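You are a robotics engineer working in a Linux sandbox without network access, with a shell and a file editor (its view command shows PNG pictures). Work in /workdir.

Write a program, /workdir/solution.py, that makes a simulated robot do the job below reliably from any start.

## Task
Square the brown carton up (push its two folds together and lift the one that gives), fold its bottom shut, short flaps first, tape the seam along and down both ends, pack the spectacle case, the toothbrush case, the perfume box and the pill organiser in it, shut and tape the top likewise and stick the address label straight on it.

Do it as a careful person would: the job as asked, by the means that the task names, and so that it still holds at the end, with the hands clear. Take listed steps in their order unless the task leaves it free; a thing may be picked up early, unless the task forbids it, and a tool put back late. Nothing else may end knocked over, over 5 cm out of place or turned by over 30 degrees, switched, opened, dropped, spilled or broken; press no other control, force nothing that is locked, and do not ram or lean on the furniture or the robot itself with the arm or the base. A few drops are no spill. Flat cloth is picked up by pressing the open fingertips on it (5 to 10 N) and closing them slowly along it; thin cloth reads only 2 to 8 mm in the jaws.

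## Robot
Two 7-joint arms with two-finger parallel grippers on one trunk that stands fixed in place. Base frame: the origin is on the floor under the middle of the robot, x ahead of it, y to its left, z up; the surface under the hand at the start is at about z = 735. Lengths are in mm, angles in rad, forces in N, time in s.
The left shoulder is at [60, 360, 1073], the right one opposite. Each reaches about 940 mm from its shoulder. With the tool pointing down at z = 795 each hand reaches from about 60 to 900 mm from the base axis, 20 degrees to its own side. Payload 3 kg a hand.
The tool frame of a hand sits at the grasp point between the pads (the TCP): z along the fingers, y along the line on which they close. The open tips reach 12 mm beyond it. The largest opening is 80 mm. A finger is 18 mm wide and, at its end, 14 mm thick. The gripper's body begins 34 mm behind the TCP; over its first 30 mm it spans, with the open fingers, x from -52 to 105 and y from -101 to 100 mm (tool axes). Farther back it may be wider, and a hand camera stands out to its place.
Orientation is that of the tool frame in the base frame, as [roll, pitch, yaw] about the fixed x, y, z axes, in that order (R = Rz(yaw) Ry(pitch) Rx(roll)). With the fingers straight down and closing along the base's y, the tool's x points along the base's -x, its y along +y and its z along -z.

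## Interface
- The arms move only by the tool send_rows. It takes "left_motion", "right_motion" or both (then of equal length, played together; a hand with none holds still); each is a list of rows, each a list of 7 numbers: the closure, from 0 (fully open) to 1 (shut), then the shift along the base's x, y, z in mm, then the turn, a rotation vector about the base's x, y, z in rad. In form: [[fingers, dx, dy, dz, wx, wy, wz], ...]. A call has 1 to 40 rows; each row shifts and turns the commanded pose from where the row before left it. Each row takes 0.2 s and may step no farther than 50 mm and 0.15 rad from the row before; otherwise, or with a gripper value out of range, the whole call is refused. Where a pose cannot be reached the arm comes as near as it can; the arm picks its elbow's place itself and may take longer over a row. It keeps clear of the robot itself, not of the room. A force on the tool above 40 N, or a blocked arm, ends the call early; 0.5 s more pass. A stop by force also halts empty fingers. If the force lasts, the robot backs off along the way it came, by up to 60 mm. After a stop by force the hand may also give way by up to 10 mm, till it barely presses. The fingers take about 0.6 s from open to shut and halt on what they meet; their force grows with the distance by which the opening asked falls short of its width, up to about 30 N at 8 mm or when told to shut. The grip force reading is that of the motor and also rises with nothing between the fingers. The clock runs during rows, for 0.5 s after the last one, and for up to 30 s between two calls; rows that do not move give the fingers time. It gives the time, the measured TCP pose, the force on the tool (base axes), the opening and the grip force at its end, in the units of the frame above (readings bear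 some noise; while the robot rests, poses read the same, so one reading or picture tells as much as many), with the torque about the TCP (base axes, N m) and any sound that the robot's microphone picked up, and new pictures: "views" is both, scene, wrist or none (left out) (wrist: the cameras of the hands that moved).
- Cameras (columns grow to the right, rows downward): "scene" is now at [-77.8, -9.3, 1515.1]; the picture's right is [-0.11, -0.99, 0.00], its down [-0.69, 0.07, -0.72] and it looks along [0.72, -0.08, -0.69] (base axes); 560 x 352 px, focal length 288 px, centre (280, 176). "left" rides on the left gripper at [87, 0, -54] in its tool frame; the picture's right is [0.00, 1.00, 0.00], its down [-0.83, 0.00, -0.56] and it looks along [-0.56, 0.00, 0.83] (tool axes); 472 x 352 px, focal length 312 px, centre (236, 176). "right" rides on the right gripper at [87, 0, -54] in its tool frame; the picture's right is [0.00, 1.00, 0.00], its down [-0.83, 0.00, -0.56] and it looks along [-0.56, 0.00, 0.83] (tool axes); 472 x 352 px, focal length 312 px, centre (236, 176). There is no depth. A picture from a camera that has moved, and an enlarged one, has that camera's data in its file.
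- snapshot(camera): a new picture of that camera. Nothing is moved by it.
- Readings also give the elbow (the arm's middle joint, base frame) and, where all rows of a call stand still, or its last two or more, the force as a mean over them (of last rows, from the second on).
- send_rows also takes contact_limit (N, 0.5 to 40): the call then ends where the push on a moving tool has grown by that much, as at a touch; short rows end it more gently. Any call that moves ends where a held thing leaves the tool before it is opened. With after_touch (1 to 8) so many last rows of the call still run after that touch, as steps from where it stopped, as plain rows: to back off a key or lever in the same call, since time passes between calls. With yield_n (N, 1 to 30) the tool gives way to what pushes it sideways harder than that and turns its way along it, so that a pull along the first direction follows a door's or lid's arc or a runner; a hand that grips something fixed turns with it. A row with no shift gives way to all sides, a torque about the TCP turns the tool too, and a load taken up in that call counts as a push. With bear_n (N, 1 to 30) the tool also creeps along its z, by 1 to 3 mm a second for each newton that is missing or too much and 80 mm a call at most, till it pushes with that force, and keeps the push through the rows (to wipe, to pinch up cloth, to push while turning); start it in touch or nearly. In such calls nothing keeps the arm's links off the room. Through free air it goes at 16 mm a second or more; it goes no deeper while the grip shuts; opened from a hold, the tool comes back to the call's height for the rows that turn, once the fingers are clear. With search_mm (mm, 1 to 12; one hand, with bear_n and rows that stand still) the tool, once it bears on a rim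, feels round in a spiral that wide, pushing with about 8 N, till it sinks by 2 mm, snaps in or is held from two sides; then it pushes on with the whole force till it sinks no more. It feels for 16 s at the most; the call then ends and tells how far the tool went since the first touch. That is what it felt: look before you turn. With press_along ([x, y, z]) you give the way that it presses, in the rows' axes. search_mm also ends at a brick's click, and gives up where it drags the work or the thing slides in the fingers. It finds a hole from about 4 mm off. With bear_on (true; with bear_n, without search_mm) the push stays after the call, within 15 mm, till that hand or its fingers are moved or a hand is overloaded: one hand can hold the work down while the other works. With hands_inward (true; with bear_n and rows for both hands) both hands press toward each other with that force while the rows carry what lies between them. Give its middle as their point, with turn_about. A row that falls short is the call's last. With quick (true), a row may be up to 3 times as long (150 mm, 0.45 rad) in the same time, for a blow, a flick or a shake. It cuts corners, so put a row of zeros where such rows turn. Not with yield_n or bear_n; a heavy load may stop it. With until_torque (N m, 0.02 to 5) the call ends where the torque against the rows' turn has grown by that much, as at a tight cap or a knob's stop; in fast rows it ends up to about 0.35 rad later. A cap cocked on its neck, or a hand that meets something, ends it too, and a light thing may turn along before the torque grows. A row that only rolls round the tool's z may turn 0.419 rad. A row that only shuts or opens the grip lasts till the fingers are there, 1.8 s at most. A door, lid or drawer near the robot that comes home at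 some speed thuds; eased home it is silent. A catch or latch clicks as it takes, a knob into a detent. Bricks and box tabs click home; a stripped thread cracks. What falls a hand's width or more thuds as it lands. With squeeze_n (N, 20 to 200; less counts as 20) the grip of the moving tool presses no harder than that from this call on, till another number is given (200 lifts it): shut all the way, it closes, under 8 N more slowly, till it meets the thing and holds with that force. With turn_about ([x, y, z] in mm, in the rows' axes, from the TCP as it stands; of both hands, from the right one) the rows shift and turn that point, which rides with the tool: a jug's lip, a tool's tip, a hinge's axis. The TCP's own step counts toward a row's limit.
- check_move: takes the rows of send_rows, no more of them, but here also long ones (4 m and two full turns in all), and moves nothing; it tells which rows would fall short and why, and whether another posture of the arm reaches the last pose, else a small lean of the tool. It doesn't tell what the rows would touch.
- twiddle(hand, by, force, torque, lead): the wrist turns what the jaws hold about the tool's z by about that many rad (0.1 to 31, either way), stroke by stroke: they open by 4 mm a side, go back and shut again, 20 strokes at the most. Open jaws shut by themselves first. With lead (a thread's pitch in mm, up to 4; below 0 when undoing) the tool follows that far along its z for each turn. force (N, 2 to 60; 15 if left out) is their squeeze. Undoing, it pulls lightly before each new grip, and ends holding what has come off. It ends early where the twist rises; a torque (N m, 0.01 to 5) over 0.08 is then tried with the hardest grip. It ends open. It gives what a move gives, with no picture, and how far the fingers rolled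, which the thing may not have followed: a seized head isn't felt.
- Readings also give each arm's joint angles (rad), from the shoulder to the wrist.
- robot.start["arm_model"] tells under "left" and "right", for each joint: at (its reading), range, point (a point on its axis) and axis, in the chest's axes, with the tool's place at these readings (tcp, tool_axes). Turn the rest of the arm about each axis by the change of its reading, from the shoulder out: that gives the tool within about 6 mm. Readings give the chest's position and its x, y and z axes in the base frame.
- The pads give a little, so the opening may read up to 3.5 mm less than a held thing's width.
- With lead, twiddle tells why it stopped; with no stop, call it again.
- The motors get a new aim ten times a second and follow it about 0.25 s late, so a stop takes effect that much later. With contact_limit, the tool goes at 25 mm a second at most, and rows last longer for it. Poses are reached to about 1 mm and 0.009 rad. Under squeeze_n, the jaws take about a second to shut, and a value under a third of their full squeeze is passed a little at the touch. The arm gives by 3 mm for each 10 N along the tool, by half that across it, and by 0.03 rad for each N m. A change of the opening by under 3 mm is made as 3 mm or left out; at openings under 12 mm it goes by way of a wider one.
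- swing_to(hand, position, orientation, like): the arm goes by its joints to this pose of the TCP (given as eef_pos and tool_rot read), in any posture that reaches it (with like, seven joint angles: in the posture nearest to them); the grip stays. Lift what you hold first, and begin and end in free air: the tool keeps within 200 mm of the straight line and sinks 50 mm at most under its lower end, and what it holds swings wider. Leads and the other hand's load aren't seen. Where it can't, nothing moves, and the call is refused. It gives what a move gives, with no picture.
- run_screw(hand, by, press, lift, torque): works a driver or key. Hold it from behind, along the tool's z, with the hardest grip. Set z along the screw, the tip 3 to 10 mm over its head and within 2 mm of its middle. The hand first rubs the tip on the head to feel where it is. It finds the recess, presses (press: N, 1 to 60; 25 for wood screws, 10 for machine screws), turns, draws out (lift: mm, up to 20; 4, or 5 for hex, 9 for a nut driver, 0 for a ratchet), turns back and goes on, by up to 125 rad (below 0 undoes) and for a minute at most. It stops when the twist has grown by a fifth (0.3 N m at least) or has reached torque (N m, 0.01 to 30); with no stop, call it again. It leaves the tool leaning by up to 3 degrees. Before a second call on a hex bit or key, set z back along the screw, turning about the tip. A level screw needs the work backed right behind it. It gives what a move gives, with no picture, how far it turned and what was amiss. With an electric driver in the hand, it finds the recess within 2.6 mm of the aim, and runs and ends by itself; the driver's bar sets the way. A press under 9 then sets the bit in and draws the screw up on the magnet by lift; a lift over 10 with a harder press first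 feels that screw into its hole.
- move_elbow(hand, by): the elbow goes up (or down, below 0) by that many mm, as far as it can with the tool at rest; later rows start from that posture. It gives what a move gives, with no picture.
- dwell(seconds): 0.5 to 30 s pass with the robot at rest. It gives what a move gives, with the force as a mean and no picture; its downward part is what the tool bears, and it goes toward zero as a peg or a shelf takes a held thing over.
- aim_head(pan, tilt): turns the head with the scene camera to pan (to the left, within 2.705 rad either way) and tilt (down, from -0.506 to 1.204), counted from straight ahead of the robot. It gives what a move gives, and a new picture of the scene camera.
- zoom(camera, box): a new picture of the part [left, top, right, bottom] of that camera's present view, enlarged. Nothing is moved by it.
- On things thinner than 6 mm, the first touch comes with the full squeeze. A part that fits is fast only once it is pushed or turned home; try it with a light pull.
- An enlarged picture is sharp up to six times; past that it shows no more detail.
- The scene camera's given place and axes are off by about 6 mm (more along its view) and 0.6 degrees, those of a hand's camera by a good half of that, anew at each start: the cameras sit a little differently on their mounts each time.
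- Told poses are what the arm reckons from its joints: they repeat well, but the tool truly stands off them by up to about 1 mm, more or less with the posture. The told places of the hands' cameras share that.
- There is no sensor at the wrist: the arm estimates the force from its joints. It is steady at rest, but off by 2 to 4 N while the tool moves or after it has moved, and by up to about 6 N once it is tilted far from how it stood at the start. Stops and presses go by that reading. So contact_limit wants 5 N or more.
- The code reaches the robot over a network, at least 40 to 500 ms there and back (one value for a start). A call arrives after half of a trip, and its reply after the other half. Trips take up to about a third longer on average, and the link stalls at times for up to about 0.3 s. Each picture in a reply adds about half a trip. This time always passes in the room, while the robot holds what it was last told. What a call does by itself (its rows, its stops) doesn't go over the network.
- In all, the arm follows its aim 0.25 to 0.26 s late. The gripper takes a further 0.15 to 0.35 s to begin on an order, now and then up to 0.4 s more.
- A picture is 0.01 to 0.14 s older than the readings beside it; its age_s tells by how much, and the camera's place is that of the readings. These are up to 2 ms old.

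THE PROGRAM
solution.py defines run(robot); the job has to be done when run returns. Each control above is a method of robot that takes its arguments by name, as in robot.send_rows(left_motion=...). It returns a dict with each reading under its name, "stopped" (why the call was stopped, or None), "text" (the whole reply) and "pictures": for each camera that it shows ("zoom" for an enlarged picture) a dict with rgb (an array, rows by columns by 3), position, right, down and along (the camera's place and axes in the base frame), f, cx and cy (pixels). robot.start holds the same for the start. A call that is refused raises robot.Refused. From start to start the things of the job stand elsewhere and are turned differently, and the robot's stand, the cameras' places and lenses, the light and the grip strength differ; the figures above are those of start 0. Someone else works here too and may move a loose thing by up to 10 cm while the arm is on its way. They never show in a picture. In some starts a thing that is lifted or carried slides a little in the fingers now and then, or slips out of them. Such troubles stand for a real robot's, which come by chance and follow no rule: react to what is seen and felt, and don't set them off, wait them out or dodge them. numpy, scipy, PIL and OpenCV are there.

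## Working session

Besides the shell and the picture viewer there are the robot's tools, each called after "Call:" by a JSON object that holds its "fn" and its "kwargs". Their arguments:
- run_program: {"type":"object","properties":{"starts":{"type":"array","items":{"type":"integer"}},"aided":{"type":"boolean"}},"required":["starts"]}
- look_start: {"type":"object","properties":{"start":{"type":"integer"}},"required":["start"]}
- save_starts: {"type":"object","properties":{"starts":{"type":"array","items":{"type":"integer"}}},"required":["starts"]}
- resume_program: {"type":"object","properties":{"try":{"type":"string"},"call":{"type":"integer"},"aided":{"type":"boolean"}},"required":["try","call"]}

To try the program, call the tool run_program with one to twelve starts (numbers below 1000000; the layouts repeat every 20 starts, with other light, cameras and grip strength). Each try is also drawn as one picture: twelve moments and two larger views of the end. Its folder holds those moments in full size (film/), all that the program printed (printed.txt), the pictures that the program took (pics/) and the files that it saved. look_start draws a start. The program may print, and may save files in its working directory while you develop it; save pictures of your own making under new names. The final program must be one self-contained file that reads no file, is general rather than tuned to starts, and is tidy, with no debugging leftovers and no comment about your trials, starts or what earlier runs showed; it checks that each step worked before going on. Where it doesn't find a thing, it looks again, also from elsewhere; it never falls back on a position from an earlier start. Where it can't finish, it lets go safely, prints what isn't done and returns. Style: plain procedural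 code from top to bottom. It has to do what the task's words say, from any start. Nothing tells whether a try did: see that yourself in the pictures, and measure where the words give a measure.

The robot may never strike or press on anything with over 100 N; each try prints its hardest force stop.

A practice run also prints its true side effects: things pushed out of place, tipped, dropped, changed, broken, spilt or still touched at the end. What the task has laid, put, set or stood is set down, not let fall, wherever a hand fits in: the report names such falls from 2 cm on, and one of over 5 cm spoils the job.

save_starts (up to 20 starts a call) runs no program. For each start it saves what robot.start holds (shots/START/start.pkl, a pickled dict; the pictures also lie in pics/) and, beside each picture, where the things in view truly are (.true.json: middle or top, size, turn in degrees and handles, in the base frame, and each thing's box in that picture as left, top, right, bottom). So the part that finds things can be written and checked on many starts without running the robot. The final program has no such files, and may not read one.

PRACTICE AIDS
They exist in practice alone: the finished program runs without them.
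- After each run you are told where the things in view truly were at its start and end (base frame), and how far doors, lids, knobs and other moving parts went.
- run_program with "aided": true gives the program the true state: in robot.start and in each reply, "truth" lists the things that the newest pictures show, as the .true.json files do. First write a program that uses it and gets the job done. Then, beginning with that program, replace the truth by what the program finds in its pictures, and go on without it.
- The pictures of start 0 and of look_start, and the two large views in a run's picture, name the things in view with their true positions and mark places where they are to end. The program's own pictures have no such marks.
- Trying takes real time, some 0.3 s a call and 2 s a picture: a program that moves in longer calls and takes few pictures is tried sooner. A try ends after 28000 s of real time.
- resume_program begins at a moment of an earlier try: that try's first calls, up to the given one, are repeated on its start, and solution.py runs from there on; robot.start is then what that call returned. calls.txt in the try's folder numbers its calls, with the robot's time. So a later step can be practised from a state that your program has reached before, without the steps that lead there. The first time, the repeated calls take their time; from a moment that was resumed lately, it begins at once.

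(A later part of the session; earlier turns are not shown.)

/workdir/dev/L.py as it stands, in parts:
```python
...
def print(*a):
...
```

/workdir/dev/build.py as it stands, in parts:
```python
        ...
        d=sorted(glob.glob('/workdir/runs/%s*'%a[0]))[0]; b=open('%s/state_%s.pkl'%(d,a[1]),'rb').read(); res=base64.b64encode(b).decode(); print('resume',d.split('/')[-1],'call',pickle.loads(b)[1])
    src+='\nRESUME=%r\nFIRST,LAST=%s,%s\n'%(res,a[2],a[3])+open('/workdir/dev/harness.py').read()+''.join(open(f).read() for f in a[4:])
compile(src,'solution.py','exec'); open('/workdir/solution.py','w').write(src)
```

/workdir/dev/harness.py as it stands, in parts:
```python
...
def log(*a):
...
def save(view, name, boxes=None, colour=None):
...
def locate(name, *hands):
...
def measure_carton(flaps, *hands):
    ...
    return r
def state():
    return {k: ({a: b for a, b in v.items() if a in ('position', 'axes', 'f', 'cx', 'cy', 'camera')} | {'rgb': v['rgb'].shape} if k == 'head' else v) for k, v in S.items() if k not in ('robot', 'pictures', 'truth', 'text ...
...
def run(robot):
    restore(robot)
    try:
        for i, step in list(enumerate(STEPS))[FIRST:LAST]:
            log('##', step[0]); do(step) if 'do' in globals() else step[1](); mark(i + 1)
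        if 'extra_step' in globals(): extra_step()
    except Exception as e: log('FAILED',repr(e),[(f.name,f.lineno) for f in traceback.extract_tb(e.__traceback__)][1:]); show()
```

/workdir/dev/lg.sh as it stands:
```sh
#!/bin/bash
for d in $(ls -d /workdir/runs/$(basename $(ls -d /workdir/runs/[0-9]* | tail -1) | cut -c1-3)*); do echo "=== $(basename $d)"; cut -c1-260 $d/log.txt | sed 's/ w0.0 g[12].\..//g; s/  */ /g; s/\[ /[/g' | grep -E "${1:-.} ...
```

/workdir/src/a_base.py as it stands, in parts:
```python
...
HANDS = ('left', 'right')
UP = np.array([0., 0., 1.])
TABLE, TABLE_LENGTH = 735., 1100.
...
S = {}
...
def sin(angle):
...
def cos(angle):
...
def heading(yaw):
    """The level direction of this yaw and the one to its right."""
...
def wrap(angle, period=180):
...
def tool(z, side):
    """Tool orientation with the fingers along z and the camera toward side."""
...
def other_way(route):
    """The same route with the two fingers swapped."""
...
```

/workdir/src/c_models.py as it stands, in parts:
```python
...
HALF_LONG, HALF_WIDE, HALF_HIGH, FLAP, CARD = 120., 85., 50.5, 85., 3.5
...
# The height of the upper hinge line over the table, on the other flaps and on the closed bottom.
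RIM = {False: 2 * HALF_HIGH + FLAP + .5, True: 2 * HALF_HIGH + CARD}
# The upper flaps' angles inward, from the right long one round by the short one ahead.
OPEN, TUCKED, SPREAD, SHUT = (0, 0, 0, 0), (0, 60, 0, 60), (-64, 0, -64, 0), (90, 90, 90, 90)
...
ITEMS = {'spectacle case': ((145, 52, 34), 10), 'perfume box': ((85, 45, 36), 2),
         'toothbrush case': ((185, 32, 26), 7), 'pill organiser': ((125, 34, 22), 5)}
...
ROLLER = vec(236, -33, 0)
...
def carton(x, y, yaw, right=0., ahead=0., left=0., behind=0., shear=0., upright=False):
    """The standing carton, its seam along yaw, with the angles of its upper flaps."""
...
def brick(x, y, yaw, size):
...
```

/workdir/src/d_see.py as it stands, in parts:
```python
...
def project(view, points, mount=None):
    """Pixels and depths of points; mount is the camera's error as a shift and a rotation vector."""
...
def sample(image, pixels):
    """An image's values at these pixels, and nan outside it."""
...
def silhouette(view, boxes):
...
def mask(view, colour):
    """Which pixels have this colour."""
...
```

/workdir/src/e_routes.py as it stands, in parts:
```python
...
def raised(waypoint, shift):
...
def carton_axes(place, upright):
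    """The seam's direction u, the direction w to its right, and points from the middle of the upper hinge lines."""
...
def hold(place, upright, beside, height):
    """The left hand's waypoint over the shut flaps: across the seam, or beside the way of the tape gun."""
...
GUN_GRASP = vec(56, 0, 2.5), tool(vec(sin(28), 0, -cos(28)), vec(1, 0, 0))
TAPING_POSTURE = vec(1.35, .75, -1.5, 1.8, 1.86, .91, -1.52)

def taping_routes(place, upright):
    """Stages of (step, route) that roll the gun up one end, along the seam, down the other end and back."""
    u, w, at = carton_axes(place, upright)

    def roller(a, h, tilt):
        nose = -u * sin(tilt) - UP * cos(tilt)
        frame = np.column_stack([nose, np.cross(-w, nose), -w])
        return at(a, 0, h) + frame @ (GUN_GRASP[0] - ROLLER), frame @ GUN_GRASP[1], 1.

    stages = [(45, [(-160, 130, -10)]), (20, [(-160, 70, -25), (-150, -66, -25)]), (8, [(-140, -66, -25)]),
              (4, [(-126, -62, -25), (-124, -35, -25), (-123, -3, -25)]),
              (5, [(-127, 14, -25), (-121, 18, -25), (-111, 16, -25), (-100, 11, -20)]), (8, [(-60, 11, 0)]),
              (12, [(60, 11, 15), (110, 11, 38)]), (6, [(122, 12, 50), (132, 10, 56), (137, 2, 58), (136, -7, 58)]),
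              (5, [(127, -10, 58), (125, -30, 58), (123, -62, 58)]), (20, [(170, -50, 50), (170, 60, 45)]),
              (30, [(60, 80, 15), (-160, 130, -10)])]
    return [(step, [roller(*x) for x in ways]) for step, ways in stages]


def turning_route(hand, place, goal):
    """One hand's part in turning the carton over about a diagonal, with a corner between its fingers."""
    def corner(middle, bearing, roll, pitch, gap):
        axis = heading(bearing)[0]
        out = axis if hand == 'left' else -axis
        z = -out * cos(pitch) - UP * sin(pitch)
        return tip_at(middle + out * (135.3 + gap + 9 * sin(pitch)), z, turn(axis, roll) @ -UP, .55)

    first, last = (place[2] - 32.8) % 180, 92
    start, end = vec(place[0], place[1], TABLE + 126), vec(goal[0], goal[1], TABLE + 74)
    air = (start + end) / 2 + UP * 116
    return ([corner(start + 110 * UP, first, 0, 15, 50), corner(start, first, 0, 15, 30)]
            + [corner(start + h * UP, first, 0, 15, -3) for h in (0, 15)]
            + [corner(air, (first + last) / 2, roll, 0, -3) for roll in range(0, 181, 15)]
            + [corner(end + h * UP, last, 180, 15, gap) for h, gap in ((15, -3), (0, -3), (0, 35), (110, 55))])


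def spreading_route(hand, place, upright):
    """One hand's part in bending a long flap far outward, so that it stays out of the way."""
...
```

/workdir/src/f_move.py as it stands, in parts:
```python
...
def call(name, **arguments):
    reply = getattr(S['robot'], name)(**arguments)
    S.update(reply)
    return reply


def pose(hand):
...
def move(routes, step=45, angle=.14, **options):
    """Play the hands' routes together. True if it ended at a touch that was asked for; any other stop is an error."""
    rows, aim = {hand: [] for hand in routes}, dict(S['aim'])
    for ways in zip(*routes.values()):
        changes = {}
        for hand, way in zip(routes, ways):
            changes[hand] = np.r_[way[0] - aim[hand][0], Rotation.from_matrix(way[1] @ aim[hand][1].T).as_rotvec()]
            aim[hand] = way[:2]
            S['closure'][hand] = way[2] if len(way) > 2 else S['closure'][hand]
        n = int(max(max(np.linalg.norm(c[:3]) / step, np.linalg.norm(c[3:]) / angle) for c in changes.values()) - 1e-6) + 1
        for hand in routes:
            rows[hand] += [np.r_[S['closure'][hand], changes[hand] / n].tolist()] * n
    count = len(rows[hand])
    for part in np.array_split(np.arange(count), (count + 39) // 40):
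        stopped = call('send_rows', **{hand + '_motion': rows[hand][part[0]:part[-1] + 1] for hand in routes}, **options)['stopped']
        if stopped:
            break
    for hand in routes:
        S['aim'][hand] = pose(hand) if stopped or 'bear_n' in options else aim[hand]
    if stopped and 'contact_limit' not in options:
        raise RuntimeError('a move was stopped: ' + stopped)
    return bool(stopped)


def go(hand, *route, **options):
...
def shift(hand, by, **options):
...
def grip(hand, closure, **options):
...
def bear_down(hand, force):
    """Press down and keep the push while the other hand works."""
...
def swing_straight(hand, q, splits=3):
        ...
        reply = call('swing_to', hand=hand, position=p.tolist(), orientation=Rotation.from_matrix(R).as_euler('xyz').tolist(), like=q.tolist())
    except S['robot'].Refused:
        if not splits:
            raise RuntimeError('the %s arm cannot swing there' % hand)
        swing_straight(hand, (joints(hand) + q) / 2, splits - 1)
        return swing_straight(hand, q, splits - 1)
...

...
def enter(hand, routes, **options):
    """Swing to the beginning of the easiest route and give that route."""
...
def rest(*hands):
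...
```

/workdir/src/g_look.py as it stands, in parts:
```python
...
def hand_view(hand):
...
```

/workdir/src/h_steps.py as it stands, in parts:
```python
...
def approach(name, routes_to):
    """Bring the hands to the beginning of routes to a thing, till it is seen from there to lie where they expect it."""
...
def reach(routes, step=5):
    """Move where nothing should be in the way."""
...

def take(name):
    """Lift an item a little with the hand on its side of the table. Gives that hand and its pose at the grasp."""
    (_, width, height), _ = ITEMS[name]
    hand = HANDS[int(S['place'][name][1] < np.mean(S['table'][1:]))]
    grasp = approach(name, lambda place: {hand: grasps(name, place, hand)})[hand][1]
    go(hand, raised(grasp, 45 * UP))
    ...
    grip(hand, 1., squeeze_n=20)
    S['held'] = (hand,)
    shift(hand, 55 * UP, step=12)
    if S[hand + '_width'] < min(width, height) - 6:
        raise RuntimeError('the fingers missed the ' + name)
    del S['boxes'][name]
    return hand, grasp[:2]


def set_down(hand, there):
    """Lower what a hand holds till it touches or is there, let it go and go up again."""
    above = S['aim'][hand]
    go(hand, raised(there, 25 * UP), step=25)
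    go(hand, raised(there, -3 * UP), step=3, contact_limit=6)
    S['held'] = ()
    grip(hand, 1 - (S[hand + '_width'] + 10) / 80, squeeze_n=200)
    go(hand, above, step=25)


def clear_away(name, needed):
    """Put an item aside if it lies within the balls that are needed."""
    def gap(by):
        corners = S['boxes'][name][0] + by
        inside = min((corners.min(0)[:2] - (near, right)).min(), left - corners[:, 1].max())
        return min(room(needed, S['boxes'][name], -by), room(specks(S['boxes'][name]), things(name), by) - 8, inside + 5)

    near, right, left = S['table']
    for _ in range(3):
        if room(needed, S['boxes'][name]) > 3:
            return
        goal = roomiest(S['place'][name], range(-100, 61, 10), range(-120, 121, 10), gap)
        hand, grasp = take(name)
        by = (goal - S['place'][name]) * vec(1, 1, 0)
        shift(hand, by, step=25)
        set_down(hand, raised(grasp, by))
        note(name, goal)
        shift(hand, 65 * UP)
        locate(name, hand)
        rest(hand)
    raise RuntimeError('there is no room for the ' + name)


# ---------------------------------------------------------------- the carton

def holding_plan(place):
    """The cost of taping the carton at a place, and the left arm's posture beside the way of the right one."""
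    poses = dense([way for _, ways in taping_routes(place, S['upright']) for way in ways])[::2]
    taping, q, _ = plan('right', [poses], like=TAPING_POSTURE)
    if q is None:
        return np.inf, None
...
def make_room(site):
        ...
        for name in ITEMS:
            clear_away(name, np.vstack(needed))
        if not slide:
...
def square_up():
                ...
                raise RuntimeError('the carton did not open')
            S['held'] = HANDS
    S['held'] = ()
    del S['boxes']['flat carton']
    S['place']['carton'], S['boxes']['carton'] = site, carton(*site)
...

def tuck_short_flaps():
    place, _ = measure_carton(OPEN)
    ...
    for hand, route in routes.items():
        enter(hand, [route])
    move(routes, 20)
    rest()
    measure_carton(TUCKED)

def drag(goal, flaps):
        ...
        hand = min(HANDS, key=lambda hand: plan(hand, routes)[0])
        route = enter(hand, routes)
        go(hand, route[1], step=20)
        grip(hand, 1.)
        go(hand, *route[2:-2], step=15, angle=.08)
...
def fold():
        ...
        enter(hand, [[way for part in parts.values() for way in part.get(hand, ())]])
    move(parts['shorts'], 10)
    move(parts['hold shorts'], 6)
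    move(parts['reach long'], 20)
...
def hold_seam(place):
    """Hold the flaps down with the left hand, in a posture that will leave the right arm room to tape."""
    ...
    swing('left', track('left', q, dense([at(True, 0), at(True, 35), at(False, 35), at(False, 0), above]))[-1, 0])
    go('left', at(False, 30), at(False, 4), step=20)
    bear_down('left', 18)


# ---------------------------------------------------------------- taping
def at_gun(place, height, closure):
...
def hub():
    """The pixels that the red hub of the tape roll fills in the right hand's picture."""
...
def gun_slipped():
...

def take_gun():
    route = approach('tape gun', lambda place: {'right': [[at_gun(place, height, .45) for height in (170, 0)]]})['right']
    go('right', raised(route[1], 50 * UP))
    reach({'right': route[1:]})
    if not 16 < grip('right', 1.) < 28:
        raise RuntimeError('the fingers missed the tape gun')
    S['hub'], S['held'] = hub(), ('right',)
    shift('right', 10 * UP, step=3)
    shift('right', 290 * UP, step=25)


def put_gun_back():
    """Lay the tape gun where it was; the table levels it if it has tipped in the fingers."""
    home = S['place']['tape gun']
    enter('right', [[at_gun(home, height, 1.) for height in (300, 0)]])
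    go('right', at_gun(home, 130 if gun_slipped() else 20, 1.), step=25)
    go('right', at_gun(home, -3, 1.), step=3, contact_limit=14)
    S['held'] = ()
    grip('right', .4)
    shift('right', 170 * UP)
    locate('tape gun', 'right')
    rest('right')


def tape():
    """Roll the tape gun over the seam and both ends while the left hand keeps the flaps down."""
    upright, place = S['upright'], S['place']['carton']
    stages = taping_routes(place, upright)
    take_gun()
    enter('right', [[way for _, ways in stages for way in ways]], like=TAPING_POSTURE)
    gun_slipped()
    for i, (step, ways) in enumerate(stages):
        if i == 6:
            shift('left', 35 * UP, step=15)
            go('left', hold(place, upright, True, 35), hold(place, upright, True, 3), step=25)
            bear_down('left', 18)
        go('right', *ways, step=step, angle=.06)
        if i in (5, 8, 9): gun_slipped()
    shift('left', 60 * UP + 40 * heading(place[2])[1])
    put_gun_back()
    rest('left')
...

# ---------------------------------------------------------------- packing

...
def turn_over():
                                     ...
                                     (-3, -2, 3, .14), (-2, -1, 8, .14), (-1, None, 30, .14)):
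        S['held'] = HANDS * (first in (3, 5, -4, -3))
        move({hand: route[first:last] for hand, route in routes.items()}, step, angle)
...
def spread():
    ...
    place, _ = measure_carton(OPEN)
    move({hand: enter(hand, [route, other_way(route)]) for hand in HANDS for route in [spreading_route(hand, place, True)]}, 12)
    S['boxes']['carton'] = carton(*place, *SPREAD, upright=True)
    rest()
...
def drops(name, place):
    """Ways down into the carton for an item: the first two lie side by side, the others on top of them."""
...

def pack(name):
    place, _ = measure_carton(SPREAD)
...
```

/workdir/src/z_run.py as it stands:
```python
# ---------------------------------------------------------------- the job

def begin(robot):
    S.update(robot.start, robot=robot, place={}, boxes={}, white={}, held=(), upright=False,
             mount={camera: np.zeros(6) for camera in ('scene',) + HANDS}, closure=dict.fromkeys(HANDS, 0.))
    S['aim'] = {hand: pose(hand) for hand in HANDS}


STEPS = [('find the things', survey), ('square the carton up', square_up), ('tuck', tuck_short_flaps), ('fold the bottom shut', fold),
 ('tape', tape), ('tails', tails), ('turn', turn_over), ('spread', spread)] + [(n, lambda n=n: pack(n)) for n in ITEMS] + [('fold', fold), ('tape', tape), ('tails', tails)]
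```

```bash
cd /workdir && python3 - <<'E'
import re
def sub(path, old, new):
    s=open(path).read(); assert s.count(old)==1,(path,old,s.count(old)); open(path,'w').write(s.replace(old,new))
def between(path, a, b, new):
    s=open(path).read(); i=s.index(a); j=s.index(b,i) if b else len(s); open(path,'w').write(s[:i]+new+s[j:])

sub('src/c_models.py',"True: 2 * HALF_HIGH + CARD}","True: 2 * HALF_HIGH + 2}")
between('src/e_routes.py','def taping_routes','def turning_route','''def taping_routes(place, upright):
    """The parts of the tape gun's way up one end, along the seam and down the other end, its roller just off the card."""
    u, w, at = carton_axes(place, upright)

    def roller(a, h, tilt):
        nose = -u * sin(tilt) - UP * cos(tilt)
        frame = np.column_stack([nose, np.cross(-w, nose), -w])
        return at(a, 0, h) + frame @ (GUN_GRASP[0] - ROLLER), frame @ GUN_GRASP[1], 1.

    parts = {'come': [(-160, 130, -10), (-160, 70, -25), (-150, -65, -25)],
             'first end': [(-139, -65, -25), (-137, -35, -25), (-136, -3, -25)],
             'first edge': [(-128, 16, -25), (-121, 20, -25)],
             'seam': np.linspace((-112, 18, -25), (-60, 18, 0), 6),
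             'rest of seam': [*np.linspace((-30, 18, 4), (60, 18, 15), 4), *np.linspace((70, 18, 20), (112, 18, 38), 5)],
             'second edge': [(122, 15, 50), (133, 13, 56), (140, 3, 58)],
             'second end': [(139, -9, 58), (138, -30, 58), (136, -63, 58)],
             'leave': [(170, -50, 50), (170, 60, 45), (60, 80, 15), (-160, 130, -10)]}
    return {name: [roller(*x) for x in ways] for name, ways in parts.items()}


''')
sub('src/f_move.py','''    reply = getattr(S['robot'], name)(**arguments)
''','''    try:
        reply = getattr(S['robot'], name)(**arguments)
    except S['robot'].Refused as refusal:
        raise RuntimeError('%s was refused: %s' % (name, refusal))
''')
sub('src/f_move.py',"    except S['robot'].Refused:\n        if not splits:\n            raise RuntimeError('the %s arm cannot swing there' % hand)\n","    except RuntimeError:\n        if not splits:\n            raise\n")
sub('src/f_move.py',"if stopped and 'contact_limit' not in options:","if stopped and 'as much as was asked' not in stopped:")
open('src/f_move.py','a').write('''def set_down(hand, there):
    """Lower what a hand holds till it touches or is there, let it go and go up again."""
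    above = S['aim'][hand]
    if go(hand, raised(there, 25 * UP), step=5, contact_limit=10):
        raise RuntimeError('something is in the way of what the hand holds')
    go(hand, raised(there, -3 * UP), step=3, contact_limit=6)
    del S['held'][hand]
    grip(hand, 1 - (S[hand + '_width'] + 10) / 80, squeeze_n=200)
    go(hand, above, step=25)


def let_go(*hands):
    """Set down what these hands still hold, open them and take them out of the way."""
    for hand in hands:
        S['aim'][hand] = pose(hand)
    if len(S['held']) == 2:
        S['held'] = {}
        move({hand: [raised(S['aim'][hand], (TABLE + 70 - S['aim'][hand][0][2]) * UP)] for hand in HANDS}, 5, contact_limit=10)
    for hand in hands:
        if hand in S['held'] and S[hand + '_width'] > 8:
            shift(hand, 100 * UP, step=20)
            set_down(hand, enter(hand, [[raised(S['held'][hand], 200 * UP), S['held'][hand]]])[1])
        S['held'].pop(hand, None)
        grip(hand, min(S['closure'][hand], .7), squeeze_n=200)
        if S['aim'][hand][0][2] < TABLE + 330:
            shift(hand, 10 * UP - 45 * S['aim'][hand][1][:, 2], step=10)
            shift(hand, 90 * UP, step=25)
    rest(*hands)


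def attempt(step, *arguments, hands=HANDS, tries=3):
    """Do a step; where it goes wrong, let go with these hands and begin it again."""
    for _ in range(tries - 1):
        try:
            return step(*arguments)
        except RuntimeError as trouble:
            print('Trying again, because', trouble)
            let_go(*hands)
    return step(*arguments)


''')
H='src/h_steps.py'
between(H,'def set_down','def clear_away','')
sub(H,"    S['held'] = (hand,)\n","    S['held'][hand] = grasp[:2]\n    del S['boxes'][name]\n")
sub(H,"        raise RuntimeError('the fingers missed the ' + name)\n    del S['boxes'][name]\n","        raise RuntimeError('the fingers missed the ' + name)\n")
sub(H,"    hand = HANDS[int(S['place'][name][1] < np.mean(S['table'][1:]))]\n","    hand = hand_for(name)\n")
sub(H,"def take(name):\n    \"\"\"Lift an item a little with the hand on its side of the table. Gives that hand and its pose at the grasp.\"\"\"",
"def hand_for(name):\n    return HANDS[int(S['place'][name][1] < np.mean(S['table'][1:]))]\n\n\ndef take(name):\n    \"\"\"Lift an item a little with the hand on its side of the table. Gives that hand and its pose at the grasp.\"\"\"")
sub(H,"    near, right, left = S['table']\n    for _ in range(3):\n","    near, right, left = S['table']\n    if name not in S['boxes']:\n        locate(name)\n    for _ in range(3):\n")
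sub(H,"            clear_away(name, np.vstack(needed))","            attempt(clear_away, name, np.vstack(needed))")
sub(H,"for _, ways in taping_routes(place, S['upright']) for way in ways]","for ways in taping_routes(place, S['upright']).values() for way in ways]")
sub(H,"            S['held'] = HANDS\n    S['held'] = ()\n","            S['held'] = dict.fromkeys(HANDS)\n    S['held'] = {}\n")
sub(H,"S['held'] = HANDS * (first in (3, 5, -4, -3))","S['held'] = dict.fromkeys(HANDS * (first in (3, 5, -4, -3)))")
sub(H,"def tuck_short_flaps():",'''def confirm(flaps):
    """Make sure, with the hands about to touch it, that the carton still stands where it was measured."""
    before = S['place']['carton']
    change = measure_carton(flaps)[0] - before
    if np.linalg.norm(change[:2]) > 10 or abs(wrap(change[2])) > 5:
        raise RuntimeError('the carton has been moved')
    S['place']['carton'] = before


def tuck_short_flaps():''')
sub(H,"        enter(hand, [route])\n    move(routes, 20)\n","        enter(hand, [route])\n    confirm(OPEN)\n    move(routes, 20)\n")
sub(H,"        route = enter(hand, routes)\n        go(hand, route[1], step=20)","        route = enter(hand, routes)\n        confirm(flaps)\n        go(hand, route[1], step=20)")
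sub(H,"    move(parts['shorts'], 10)\n","    confirm(flaps)\n    move(parts['shorts'], 10)\n")
sub(H,"        enter(hand, [route])\n    for first, last","        enter(hand, [route])\n    confirm(SHUT)\n    for first, last")
sub(H,"    move({hand: enter(hand, [route, other_way(route)]) for hand in HANDS for route in [spreading_route(hand, place, True)]}, 12)\n",
"    routes = {hand: enter(hand, [route, other_way(route)]) for hand in HANDS for route in [spreading_route(hand, place, True)]}\n    confirm(OPEN)\n    move(routes, 12)\n")
sub(H,"    go('left', at(False, 30), at(False, 4), step=20)\n    bear_down('left', 18)\n","    go('left', at(False, 30), at(False, 4), step=20)\n    bear_down('left', 18)\n    S['beside'] = False\n")
between(H,'def take_gun','# ---------------------------------------------------------------- packing','''def take_gun():
    """Lift the tape gun by its handle, unless the right hand holds it already."""
    if 'right' in S['held']:
        return
    route = approach('tape gun', lambda place: {'right': [[at_gun(place, height, .45) for height in (170, 0)]]})['right']
    S.setdefault('home', S['place']['tape gun'])
    go('right', raised(route[1], 50 * UP))
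    reach({'right': route[1:]})
    if not 16 < grip('right', 1.) < 28:
        raise RuntimeError('the fingers missed the tape gun')
    S['hub'], S['held']['right'] = hub(), route[1][:2]
    shift('right', 10 * UP, step=3)
    shift('right', 290 * UP, step=25)


def lay_gun_down():
    """Lay the tape gun where it was first taken; the table levels it if it has tipped in the fingers."""
    take_gun()
    enter('right', [[at_gun(S['home'], height, 1.) for height in (300, 0)]])
    go('right', at_gun(S['home'], 130 if gun_slipped() else 20, 1.), step=25)
    go('right', at_gun(S['home'], -3, 1.), step=3, contact_limit=14)
    del S['held']['right']
    grip('right', .4)
    shift('right', 170 * UP)
    S['place']['tape gun'] = S['home']
    change = locate('tape gun', 'right') - S['home']
    rest('right')
    if np.linalg.norm(change[:2]) > 25 or abs(wrap(change[2], 360)) > 12:
        raise RuntimeError('the tape gun is not back in its place')


def press_roller(start, toward, give):
    """Press the roller on the card, from start on, till the arm gives by so many mm. Gives the shift that this took."""
    def lag():
        (aim, wanted), (p, R) = S['aim']['right'], pose('right')
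        return (aim - p + (wanted - R) @ GUN_GRASP[1].T @ (ROLLER - GUN_GRASP[0])) @ toward

    go('right', start, step=5, angle=.06)
    free = min(lag(), 0)
    for _ in range(5):
        missing = give - (lag() - free)
        if missing < .7:
            break
        shift('right', toward * min(missing, give), step=3)
    return S['aim']['right'][0] - start[0]


def roll_strip():
    """Roll the tape gun over the seam and both ends while the left hand keeps the flaps down."""
    def roll(name, by, step):
        go('right', *[raised(way, by) for way in parts[name]], step=step, angle=.06)

    take_gun()
    upright, place = S['upright'], S['place']['carton']
    parts, u = taping_routes(place, upright), heading(place[2])[0]
    enter('right', [[way for ways in parts.values() for way in ways]], like=TAPING_POSTURE)
    roll('come', 0, 20)
    if gun_slipped():
        go('right', *parts['come'][::-1], step=20)
        lay_gun_down()
        raise RuntimeError('the tape gun slid in the fingers')
    roll('first end', press_roller(parts['first end'][0], u, 6), 4)
    roll('first edge', 0, 5)
    down = press_roller(parts['seam'][0], -UP, 3.3)
    roll('seam', down, 8)
    if not S['beside']:
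        shift('left', 35 * UP, step=15)
        go('left', hold(place, upright, True, 35), hold(place, upright, True, 3), step=25)
        S['beside'] = True
    bear_down('left', 18)
    roll('rest of seam', down, 12)
    roll('second edge', 0, 6)
    roll('second end', press_roller(parts['second end'][0], -u, 6), 5)
    roll('leave', 0, 25)


def taped():
    """Whether the hands' cameras see tape all along the seam and well down both ends."""
    u, w, at = carton_axes(S['place']['carton'], S['upright'])
    line = [(a, 2) for a in range(0, 111, 10)] + [(HALF_LONG + CARD, h) for h in range(-15, -46, -10)]
    across = np.arange(-60, 61, 2)
    contrasts = []
    for hand, end in zip(HANDS, (1, -1)):
        enter(hand, [[(at(220 * end, 0, 170), tool(-UP, u * end), 0.)]])
        view = hand_view(hand)
        rest(hand)
        points = np.array([[at(end * a, b, h) for b in across] for a, h in line])
        colours = sample(cv2.GaussianBlur(view['rgb'], (0, 0), 1), project(view, points)[0])
        redness = np.log((colours[..., 0] + 3) / (colours[..., 2] + 3))
        contrasts.append(np.median(redness[:, abs(across) < 15], 1) - np.median(redness[:, abs(across) > 33], 1))
    S['contrasts'] = np.array(contrasts)
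    return np.min(contrasts) > .1


def tape():
    """Tape the flaps that the left hand holds shut, once more if the strip has gaps."""
    for _ in range(3):
        attempt(roll_strip, hands=['right'], tries=4)
        shift('left', 60 * UP + 40 * heading(S['place']['carton'][2])[1])
        attempt(lay_gun_down, hands=['right'], tries=4)
        del S['home']
        rest('left')
        place, flaps = measure_carton(SHUT)
        if flaps.min() < 78:
            break
        if taped():
            return
        hold_seam(place)
    raise RuntimeError('the tape does not hold')


''')
between(H,'def pack(name):',None,'''def lies_inside(name, place):
    """Whether a hand's camera sees the item in the carton."""
    hand = hand_for(name)
    enter(hand, drops(name, place))
    view = hand_view(hand)
    rest(hand)
    mouth = brick(*place, (2 * HALF_LONG, 2 * HALF_WIDE, RIM[True]))
    scale = project(view, mouth[0].mean(0))[1] / view['f']
    S['inside'] = (mask(view, name) & (silhouette(view, mouth) > 0)).sum() * scale ** 2 / np.prod(ITEMS[name][0][:2]), view
    return S['inside'][0] > .2


def pack(name):
    place, _ = measure_carton(SPREAD)
    if name not in S['boxes']:
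        if lies_inside(name, place):
            return
        locate(name)
    hand, _ = take(name)
    shift(hand, 170 * UP)
    set_down(hand, enter(hand, drops(name, place))[1])
    if not lies_inside(name, place):
        raise RuntimeError('the %s is not in the carton' % name)


''')
open('src/z_run.py','w').write('''# ---------------------------------------------------------------- the job

def begin(robot):
    S.update(robot.start, robot=robot, place={}, boxes={}, white={}, held={}, upright=False,
             mount={camera: np.zeros(6) for camera in ('scene',) + HANDS}, closure=dict.fromkeys(HANDS, 0.))
    S['aim'] = {hand: pose(hand) for hand in HANDS}


# What is to be done, how often it may be begun, and the step with its arguments.
STEPS = [('find the things', 2, survey), ('square the carton up', 3, square_up), ('bend the short bottom flaps in', 2, tuck_short_flaps),
         ('fold the bottom shut', 3, fold), ('tape the bottom', 1, tape), ('turn the carton over', 2, turn_over),
         ('spread the top flaps', 2, spread), *[('pack the ' + name, 4, pack, name) for name in ITEMS],
         ('fold the top shut', 3, fold), ('tape the top', 1, tape)]
''')
s=open('dev/harness.py').read()
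s=s.replace("do(step) if 'do' in globals() else step[1]()","attempt(*step[2:], tries=step[1])")
s=s.replace("def state():","""def print(*a): log('PRINT', *a); builtins.print(*a)
_taped = taped
def taped():
    r = _taped(); log('taped', r, '' if r and S['contrasts'].min() > .2 else (100 * S.pop('contrasts')).astype(int).tolist()); return r
_inside = lies_inside
def lies_inside(name, place):
    r = _inside(name, place); share, view = S.pop('inside'); log('inside', name, '%.2f' % share); save(view, 'in%03d' % N[0], None, name); return r
_press = press_roller
def press_roller(*a):
    n = N[0]; r = _press(*a); log('press %.1f in %d' % (r @ a[1], N[0] - n), 'F', S['right_contact_force']); return r
def state():""")
open('dev/harness.py','w').write(s)
E
python3 dev/build.py - - 0 20
```

```text
(no output)
```

Call:
{"fn": "run_program", "kwargs": {"starts": [0,1], "aided": true}}

```text
start 0: the program ran to its end; ended at 139 s after 95 calls; force stops 0; side effects: none; picture: runs/081_start0/film.png
truly, at the start (base frame, mm): brown carton middle [703.0, -30.0, 737.0], turned -99.0 degrees; spectacle case middle [616.0, 215.0, 752.0], turned -89.0 degrees; brown carton inside top [659.0, -24.0, 823.0], turned -99.0 degrees; toothbrush case middle [669.0, -424.0, 748.0], turned -88.0 degrees; perfume box middle [706.0, 298.0, 753.0], turned -166.0 degrees; pill organiser middle [606.0, -430.0, 746.0], turned 81.0 degrees; address label middle [848.0, 165.0, 810.0], turned -89.0 degrees; brown carton back bottom flap middle [585.0, -184.0, 747.0], turned to 0.0 degrees (shut 90.0, open 0.0); brown carton back wall middle [678.0, -198.0, 747.0], turned to 178.0 degrees (shut 90.0, open 0.0); brown carton back top flap middle [770.0, -212.0, 747.0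], turned to 0.0 degrees (shut 90.0, open 0.0); brown carton front bottom flap middle [610.0, -16.0, 737.0], turned to 0.0 degrees (shut 90.0, open 0.0); brown carton left bottom flap middle [619.0, 18.0, 744.0], turned to 0.0 degrees (shut 90.0, open 0.0); label feeder middle [874.0, 165.0, 772.0], turned -89.0 degrees; brown carton left wall middle [708.0, 4.0, 744.0], turned to 2.0 degrees (shut 90.0, open 0.0); brown carton front top flap middle [796.0, -44.0, 737.0], turned to 0.0 degrees (shut 90.0, open 0.0); brown carton left top flap middle [797.0, -9.0, 744.0], turned to 0.0 degrees (shut 90.0, open 0.0)
truly, at the end (base frame, mm): brown carton middle [625.0, -28.0, 871.0], turned -133.0 degrees; spectacle case middle [616.0, 215.0, 752.0], turned -89.0 degrees; brown carton inside top [688.0, -87.0, 916.0], turned -133.0 degrees; toothbrush case middle [714.0, -464.0, 748.0], turned -89.0 degrees; perfume box middle [706.0, 298.0, 753.0], turned -166.0 degrees; pill organiser middle [602.0, -496.0, 746.0], turned 81.0 degrees; address label middle [848.0, 165.0, 810.0], turned -89.0 degrees; brown carton right bottom flap middle [592.0, -186.0, 961.0], turned to 0.0 degrees (shut 90.0, open 0.0)
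truly, parts that move: brown carton back bottom flap turns from 90 (shut) to 0 (open) degrees: 0 at the start, 0 to 0 on the way, 0 at the end; brown carton back wall turns from 90 (shut) to 0 (open) degrees: 178 at the start, 65.7 to 178 on the way, 100.7 at the end; brown carton back top flap turns from 90 (shut) to 0 (open) degrees: 0 at the start, 0 to 0.4 on the way, 0 at the end; brown carton front bottom flap turns from 90 (shut) to 0 (open) degrees: 0 at the start, 0 to 0 on the way, 0 at the end; brown carton left bottom flap turns from 90 (shut) to 0 (open) degrees: 0 at the start, 0 to 0 on the way, 0 at the end; brown carton left wall turns from 90 (shut) to 0 (open) degrees: 2 at the start, 2 to 114.3 on the way, 79.3 at the end; brown carton front top flap turns from 90 (shut) to 0 (open) degrees: 0 at the start, -0.2 to 0.4 on the way, -0.1 at the end; brown carton left top flap turns from 90 (shut) to 0 (open) degrees: 0 at the start, 0 to 0 on the way, 0 at the end
Trying again, because out of the reach of the left arm

start 1: the program ran to its end; ended at 317 s after 179 calls; force stops 0; side effects: none; picture: runs/081_start1/film.png
truly, at the start (base frame, mm): brown carton middle [689.0, 52.0, 737.0], turned -82.0 degrees; spectacle case middle [638.0, 292.0, 752.0], turned -79.0 degrees; brown carton inside top [645.0, 46.0, 823.0], turned -82.0 degrees; toothbrush case middle [706.0, -333.0, 748.0], turned -93.0 degrees; perfume box middle [745.0, 278.0, 753.0], turned 81.0 degrees; pill organiser middle [620.0, -339.0, 746.0], turned 113.0 degrees; address label middle [872.0, 321.0, 810.0], turned -108.0 degrees; brown carton back bottom flap middle [619.0, -129.0, 747.0], turned to 0.0 degrees (shut 90.0, open 0.0);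 brown carton back wall middle [712.0, -116.0, 747.0], turned to 178.0 degrees (shut 90.0, open 0.0); brown carton front bottom flap middle [596.0, 39.0, 737.0], turned to 0.0 degrees (shut 90.0, open 0.0); brown carton left bottom flap middle [595.0, 74.0, 744.0], turned to 0.0 degrees (shut 90.0, open 0.0); brown carton back top flap middle [805.0, -103.0, 747.0], turned to 0.0 degrees (shut 90.0, open 0.0); brown carton left wall middle [684.0, 87.0, 744.0], turned to 2.0 degrees (shut 90.0, open 0.0); brown carton left top flap middle [773.0, 99.0, 744.0], turned to 0.0 degrees (shut 90.0, open 0.0); label feeder middle [897.0, 314.0, 772.0], turned -108.0 degrees; red tape gun middle [830.0, -394.0, 764.0], turned -89.0 degrees
truly, at the end (base frame, mm): brown carton middle [619.0, -67.0, 871.0], turned -48.0 degrees; spectacle case middle [638.0, 292.0, 752.0], turned -79.0 degrees; brown carton inside top [684.0, -9.0, 916.0], turned -48.0 degrees; toothbrush case middle [715.0, -372.0, 748.0], turned -93.0 degrees; perfume box middle [745.0, 278.0, 753.0], turned 81.0 degrees; pill organiser middle [620.0, -339.0, 746.0], turned 113.0 degrees; address label middle [872.0, 321.0, 810.0], turned -108.0 degrees
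truly, parts that move: brown carton back bottom flap turns from 90 (shut) to 0 (open) degrees: 0 at the start, -0.7 to 90.3 on the way, 90.3 at the end; brown carton back wall turns from 90 (shut) to 0 (open) degrees: 178 at the start, 51.1 to 178 on the way, 90.1 at the end; brown carton front bottom flap turns from 90 (shut) to 0 (open) degrees: 0 at the start, -0.7 to 90.3 on the way, 90.2 at the end; brown carton left bottom flap turns from 90 (shut) to 0 (open) degrees: 0 at the start, 0 to 98.1 on the way, 90 at the end; brown carton back top flap turns from 90 (shut) to 0 (open) degrees: 0 at the start, 0 to 3 on the way, 1.5 at the end; brown carton left wall turns from 90 (shut) to 0 (open) degrees: 2 at the start, 2 to 128.9 on the way, 89.9 at the end; brown carton left top flap turns from 90 (shut) to 0 (open) degrees: 0 at the start, 0 to 0 on the way, 0 at the end; brown carton front top flap turns from 90 (shut) to 0 (open) degrees: 0 at the start, 0 to 2.8 on the way, 0.5 at the end
```

```bash
cd /workdir; dev/lg.sh | grep -v '== mark'
```

```text
=== 081_start0
[0] ## find the things
[8] flat carton [708.5 -115.2 -7.9] err [18.8 -1.2 1.1] [0.45, 1.0, 0.14]
[29] spectacle case [613.2 215.9 91.3] err [-2.8 0.9 0.3] [0.95, 0.95]
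[31] perfume box [704.1 298.9 13.1] err [-1.9 0.9 -0.9] [0.76, 0.76]
[33] toothbrush case [668.9 -424.6 91.2] err [-0.1 -0.6 -0.8] [1.0, 1.0]
[35] pill organiser [605.1 -432.2 81.1] err [-0.9 -2.2 0.1] [0.98, 0.98]
[37] tape gun [798.6 -430.3 -79.8] err [0.6 -1.3 0.2] [0.79, 0.17]
[39] label [846.6 165. 1.1] err [-1.4 -0. 0.1] [1.0]
[39] ## square the carton up
[40] flat carton [689.1 -114.8 -8.7] err [-0.6 -0.8 0.3] [0.98, 0.98]
[44] toothbrush case ('right',) [668.2 -424.3 91.6] err [-0.8 -0.3 -0.4] [0.75, 0.75]
[51] send_rows stopped in row 10 (right hand): touch
[56] toothbrush case ('right',) [713. -464.7 91.2] err [-1. -0.7 0.2] [0.75, 0.75]
[61] flat carton ('right',) [688.8 -114.7 -8.5] err [-0.9 -0.8 0.5] [0.94, 0.94]
[63] send_rows stopped in row 9 (right hand): touch
[68] flat carton [681.8 -131.3 -8.7] err [-0.9 -0.3 0.3] [0.97, 0.97]
[75] flat carton ('left', 'right') [681.7 -131.5 -8.7] err [-1. -0.6 0.3] [0.99, 0.99]
[91] carton [674.8 -97.3 46.6 -0.9 -1.2 -0. 0.7 9.7] err [-13.6 -10.1 -0.4] [0.91] ri=0
[91] ## bend the short bottom flaps in
[92] carton [674.5 -97.5 46.6 -0.9 -1.3 -0.1 0.9 9.8] err [-13.9 -10.3 -0.4] [0.9] ri=0
[92] plan left inf None
[92] plan right 8.8 [0.4 -0.1 -0.1 2.4 0.2 0.7 -2.2]
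[92] plan left inf None
[92] plan right 12.8 [0.3 -0.1 -0.1 2.3 0.2 0.7 0.8]
[92] plan left inf None
[92] PRINT Trying again, because out of the reach of the left arm
[95] carton [674.6 -97.5 46.6 -0.7 -1.2 0. 0.8 9.8] err [-13.8 -10.3 -0.4] [0.9] ri=0
[95] plan left inf None
[95] plan right 8.8 [0.4 -0.1 -0.1 2.4 0.2 0.7 -2.2]
[95] plan left inf None
[95] plan right 12.9 [0.3 -0.1 -0.1 2.3 0.2 0.7 0.8]
[95] plan left inf None
[95] FAILED RuntimeError('out of the reach of the left arm') [('attempt', 866), ('tuck_short_flaps', 1205), ('enter', 817)]
[95] l p[433.4 359.5 1330.2] F[-0.6 -1.4 1.5] w44.0 g0.0 r p[433.4 -360. 1329.5] F[-0.1 0.4 1.3] w43.7 g0.2 3.15 times; it has an f, cx and cy of its own
=== 081_start1
[0] ## find the things
[5] flat carton [700. -37.8 8.6] err [-0.8 -5.6 0.6] [0.94]
[26] spectacle case [638.3 294.7 -79. ] err [0.3 2.7 -0. ] [0.86, 0.87]
[28] perfume box [746.1 279.7 -98.4] err [1.1 1.7 0.6] [0.97, 0.97]
[30] toothbrush case [706. -333.4 -93.7] err [-0. -0.4 -0.7] [0.97, 0.97]
[32] pill organiser [620. -338.8 -67.4] err [-0. 0.2 -0.4] [1.0, 1.0]
[34] tape gun [811.4 -300.9 -89.4] err [0.4 0.1 -0.4] [0.78, 0.21]
[36] label [873.1 323.1 -17.6] err [1.1 2.1 0.4] [1.0]
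[36] ## square the carton up
[36] plan right 10.7 [1.1 0.9 -1.5 1.6 1.9 1.2 -1.2]
[36] plan right 12.8 [1.2 0.8 -1.5 1.6 1.9 1.1 -1.2]
[36] plan right 8.7 [1.1 0.9 -1.5 1.5 2. 1.2 -1.2]
[37] flat carton [700.8 -32. 7.9] err [0. 0.2 -0.1] [0.96, 0.96]
[41] toothbrush case ('right',) [706.8 -333.9 -93.6] err [0.8 -0.9 -0.6] [0.76, 0.76]
[48] send_rows stopped in row 10 (right hand): touch
[53] toothbrush case ('right',) [715.7 -372.7 -93.6] err [0.7 -0.7 -0.6] [0.78, 0.78]
[61] flat carton ('left', 'right') [701. -31.9 7.9] err [0.1 0.3 -0.1] [0.89, 0.89]
[77] carton [661.9 -41. 56.6 -2. -0.2 0.2 -0.6 1.1] err [-0.9 -2.7 -0.4] [0.91] 
[77] ## bend the short bottom flaps in
[78] carton [662. -41.2 56.6 -1.8 -0.2 0.1 -0.7 1.2] err [-0.7 -2.9 -0.4] [0.94] 
[78] plan left 12.6 [-0.2 0.7 0.7 1.3 -0.2 1.3 -3.2]
[78] plan right 11.5 [0.3 -0.1 0.1 2.3 0.2 0.7 -2.4]
[78] plan left 11.3 [0.3 0.9 0.1 0.8 0.2 1.5 -0.3]
[78] plan right 12.4 [1.5 0. -1.2 2.2 0.3 0.8 0.7]
[78] plan left 11.3 [0.3 0.9 0.1 0.8 0.2 1.5 -0.3]
[80] plan right 12.4 [1.5 0. -1.2 2.2 0.3 0.8 0.7]
[84] carton [662.1 -41.1 56.8 -1.9 -0.1 0.8 -0.6 1.3] err [-0.7 -2.8 -0.2] [0.93] ba=0 fr=-0 le=-0 ri=0
[89] carton [666.2 -36.5 57.7 -1.4 60.4 0.8 60. 1.4] err [-1.4 -3.5 -0.3] [0.9] 
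[89] ## fold the bottom shut
[89] plan right 10.7 [1.1 0.9 -1.5 1.6 1.9 1.2 -1.2]
[89] plan right 12.8 [1.2 0.8 -1.5 1.6 1.9 1.1 -1.2]
[89] plan right 8.7 [1.1 0.9 -1.5 1.5 2. 1.2 -1.2]
[90] carton [666.1 -36.4 57.6 -1.4 61.1 0.7 60. 1.4] err [-1.5 -3.5 -0.4] [0.89] 
[93] carton [666.2 -36.5 57.7 -1.1 60.7 0.8 60. 1.4] err [-1.4 -3.5 -0.3] [0.99] ba=0 fr=-0 le=55.4 ri=62
[100] carton [685. -20.5 129.4 -1.1 60. 2.6 61.9 3.1] err [2.6 -3.1 0.4] [0.85] 
[105] carton [684.5 -20.8 129.6 -1.9 60. 3.1 65. 2.9] err [2. -3.4 0.6] [0.86] ba=-0.1 fr=-0.1 le=55.3 ri=61.9
[122] carton [683.1 -9.6 131.9 93.3 90. 90.7 90. 0.2] err [1.6 0.3 -0.1] [0.88] ba=89.1 fr=89 le=89.7 ri=89.7
[128] carton [683.6 -9. 132. 91. 90. 90. 90. 0.4] err [1.1 -0.1 0. ] [0.88] ba=90.3 fr=90.3 le=90 ri=90
[128] ## tape the bottom
[132] tape gun ('right',) [811.3 -299.7 -88.1] err [0.3 1.3 0.9] [0.66, 0.66]
[136] hub 54624 0.000 true tcp [55.7 -0.1 2.6] dir [93.1 17.3 0.3] grip 22.7 F [-2.3, 0.5, 0.0]
[142] hub 53797 0.019 true tcp [55.6 -1.5 0.7] dir [93.3 18.1 1.3] grip 22.6 F [-1.0, 1.3, -1.9]
[146] press 11.2 in 4 F [3.5, -4.6, -1.3]
[151] press 4.9 in 3 F [0.7, -1.4, 0.7]
[160] press 6.5 in 3 F [-3.5, 1.8, -1.9]
[166] hub 52712 0.035 true tcp [54.6 -0.3 2.7] dir [93.6 17.9 0.9] grip 23.1 F [-0.9, 0.5, -4.5]
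[172] tape gun ('right',) [811.7 -299.6 -86.7] err [0.7 1.4 1.3] [0.67, 0.66]
[175] carton [684.4 -8.5 132.1 88.3 90. 84.9 90. 0.4] err [0.9 0.4 0.1] [0.89] 
[179] plan right inf None
[179] FAILED RuntimeError('out of the reach of the right arm') [('attempt', 866), ('tape', 1403), ('taped', 1576), ('taped', 1381), ('enter', 817)]
[179] l p[433.9 360.2 1329.8] F[0.4 0.2 -1.4] w79.9 g0.1 r p[434.1 -359.5 1328.9] F[-2.3 0.1 -1.1] w48.1 g0.0 
```

```bash
cd /workdir && d=runs/081_start0; ls $d/film | tr '\n' ' '; sed -n '74,92p' $d/calls.txt | tr '\n' ';'; python3 dev/mont.py 3 1 $d/film/0[6-9]* $d/film/1* $d/f091_0.png runs/081_start1/f077_0.png runs/081_start1/f175_0.png
```

```text
00_0s.png 01_7s.png 02_24s.png 03_34s.png 04_37s.png 05_38s.png 06_59s.png 07_72s.png 08_93s.png 09_105s.png 10_129s.png 11_139s.png 74 93.4 s snapshot;75 93.6 s snapshot;76 95.4 s send_rows;77 97.9 s send_rows;78 99.0 s send_rows;79 100.4 s send_rows;80 103.5 s send_rows;81 105.4 s send_rows;82 109.2 s send_rows;83 113.1 s send_rows;84 117.8 s send_rows;85 121.4 s send_rows;86 123.0 s send_rows;87 127.7 s send_rows;88 129.2 s send_rows;89 132.7 s swing_to;90 135.6 s swing_to;91 135.8 s zoom;92 136.3 s zoom;
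```

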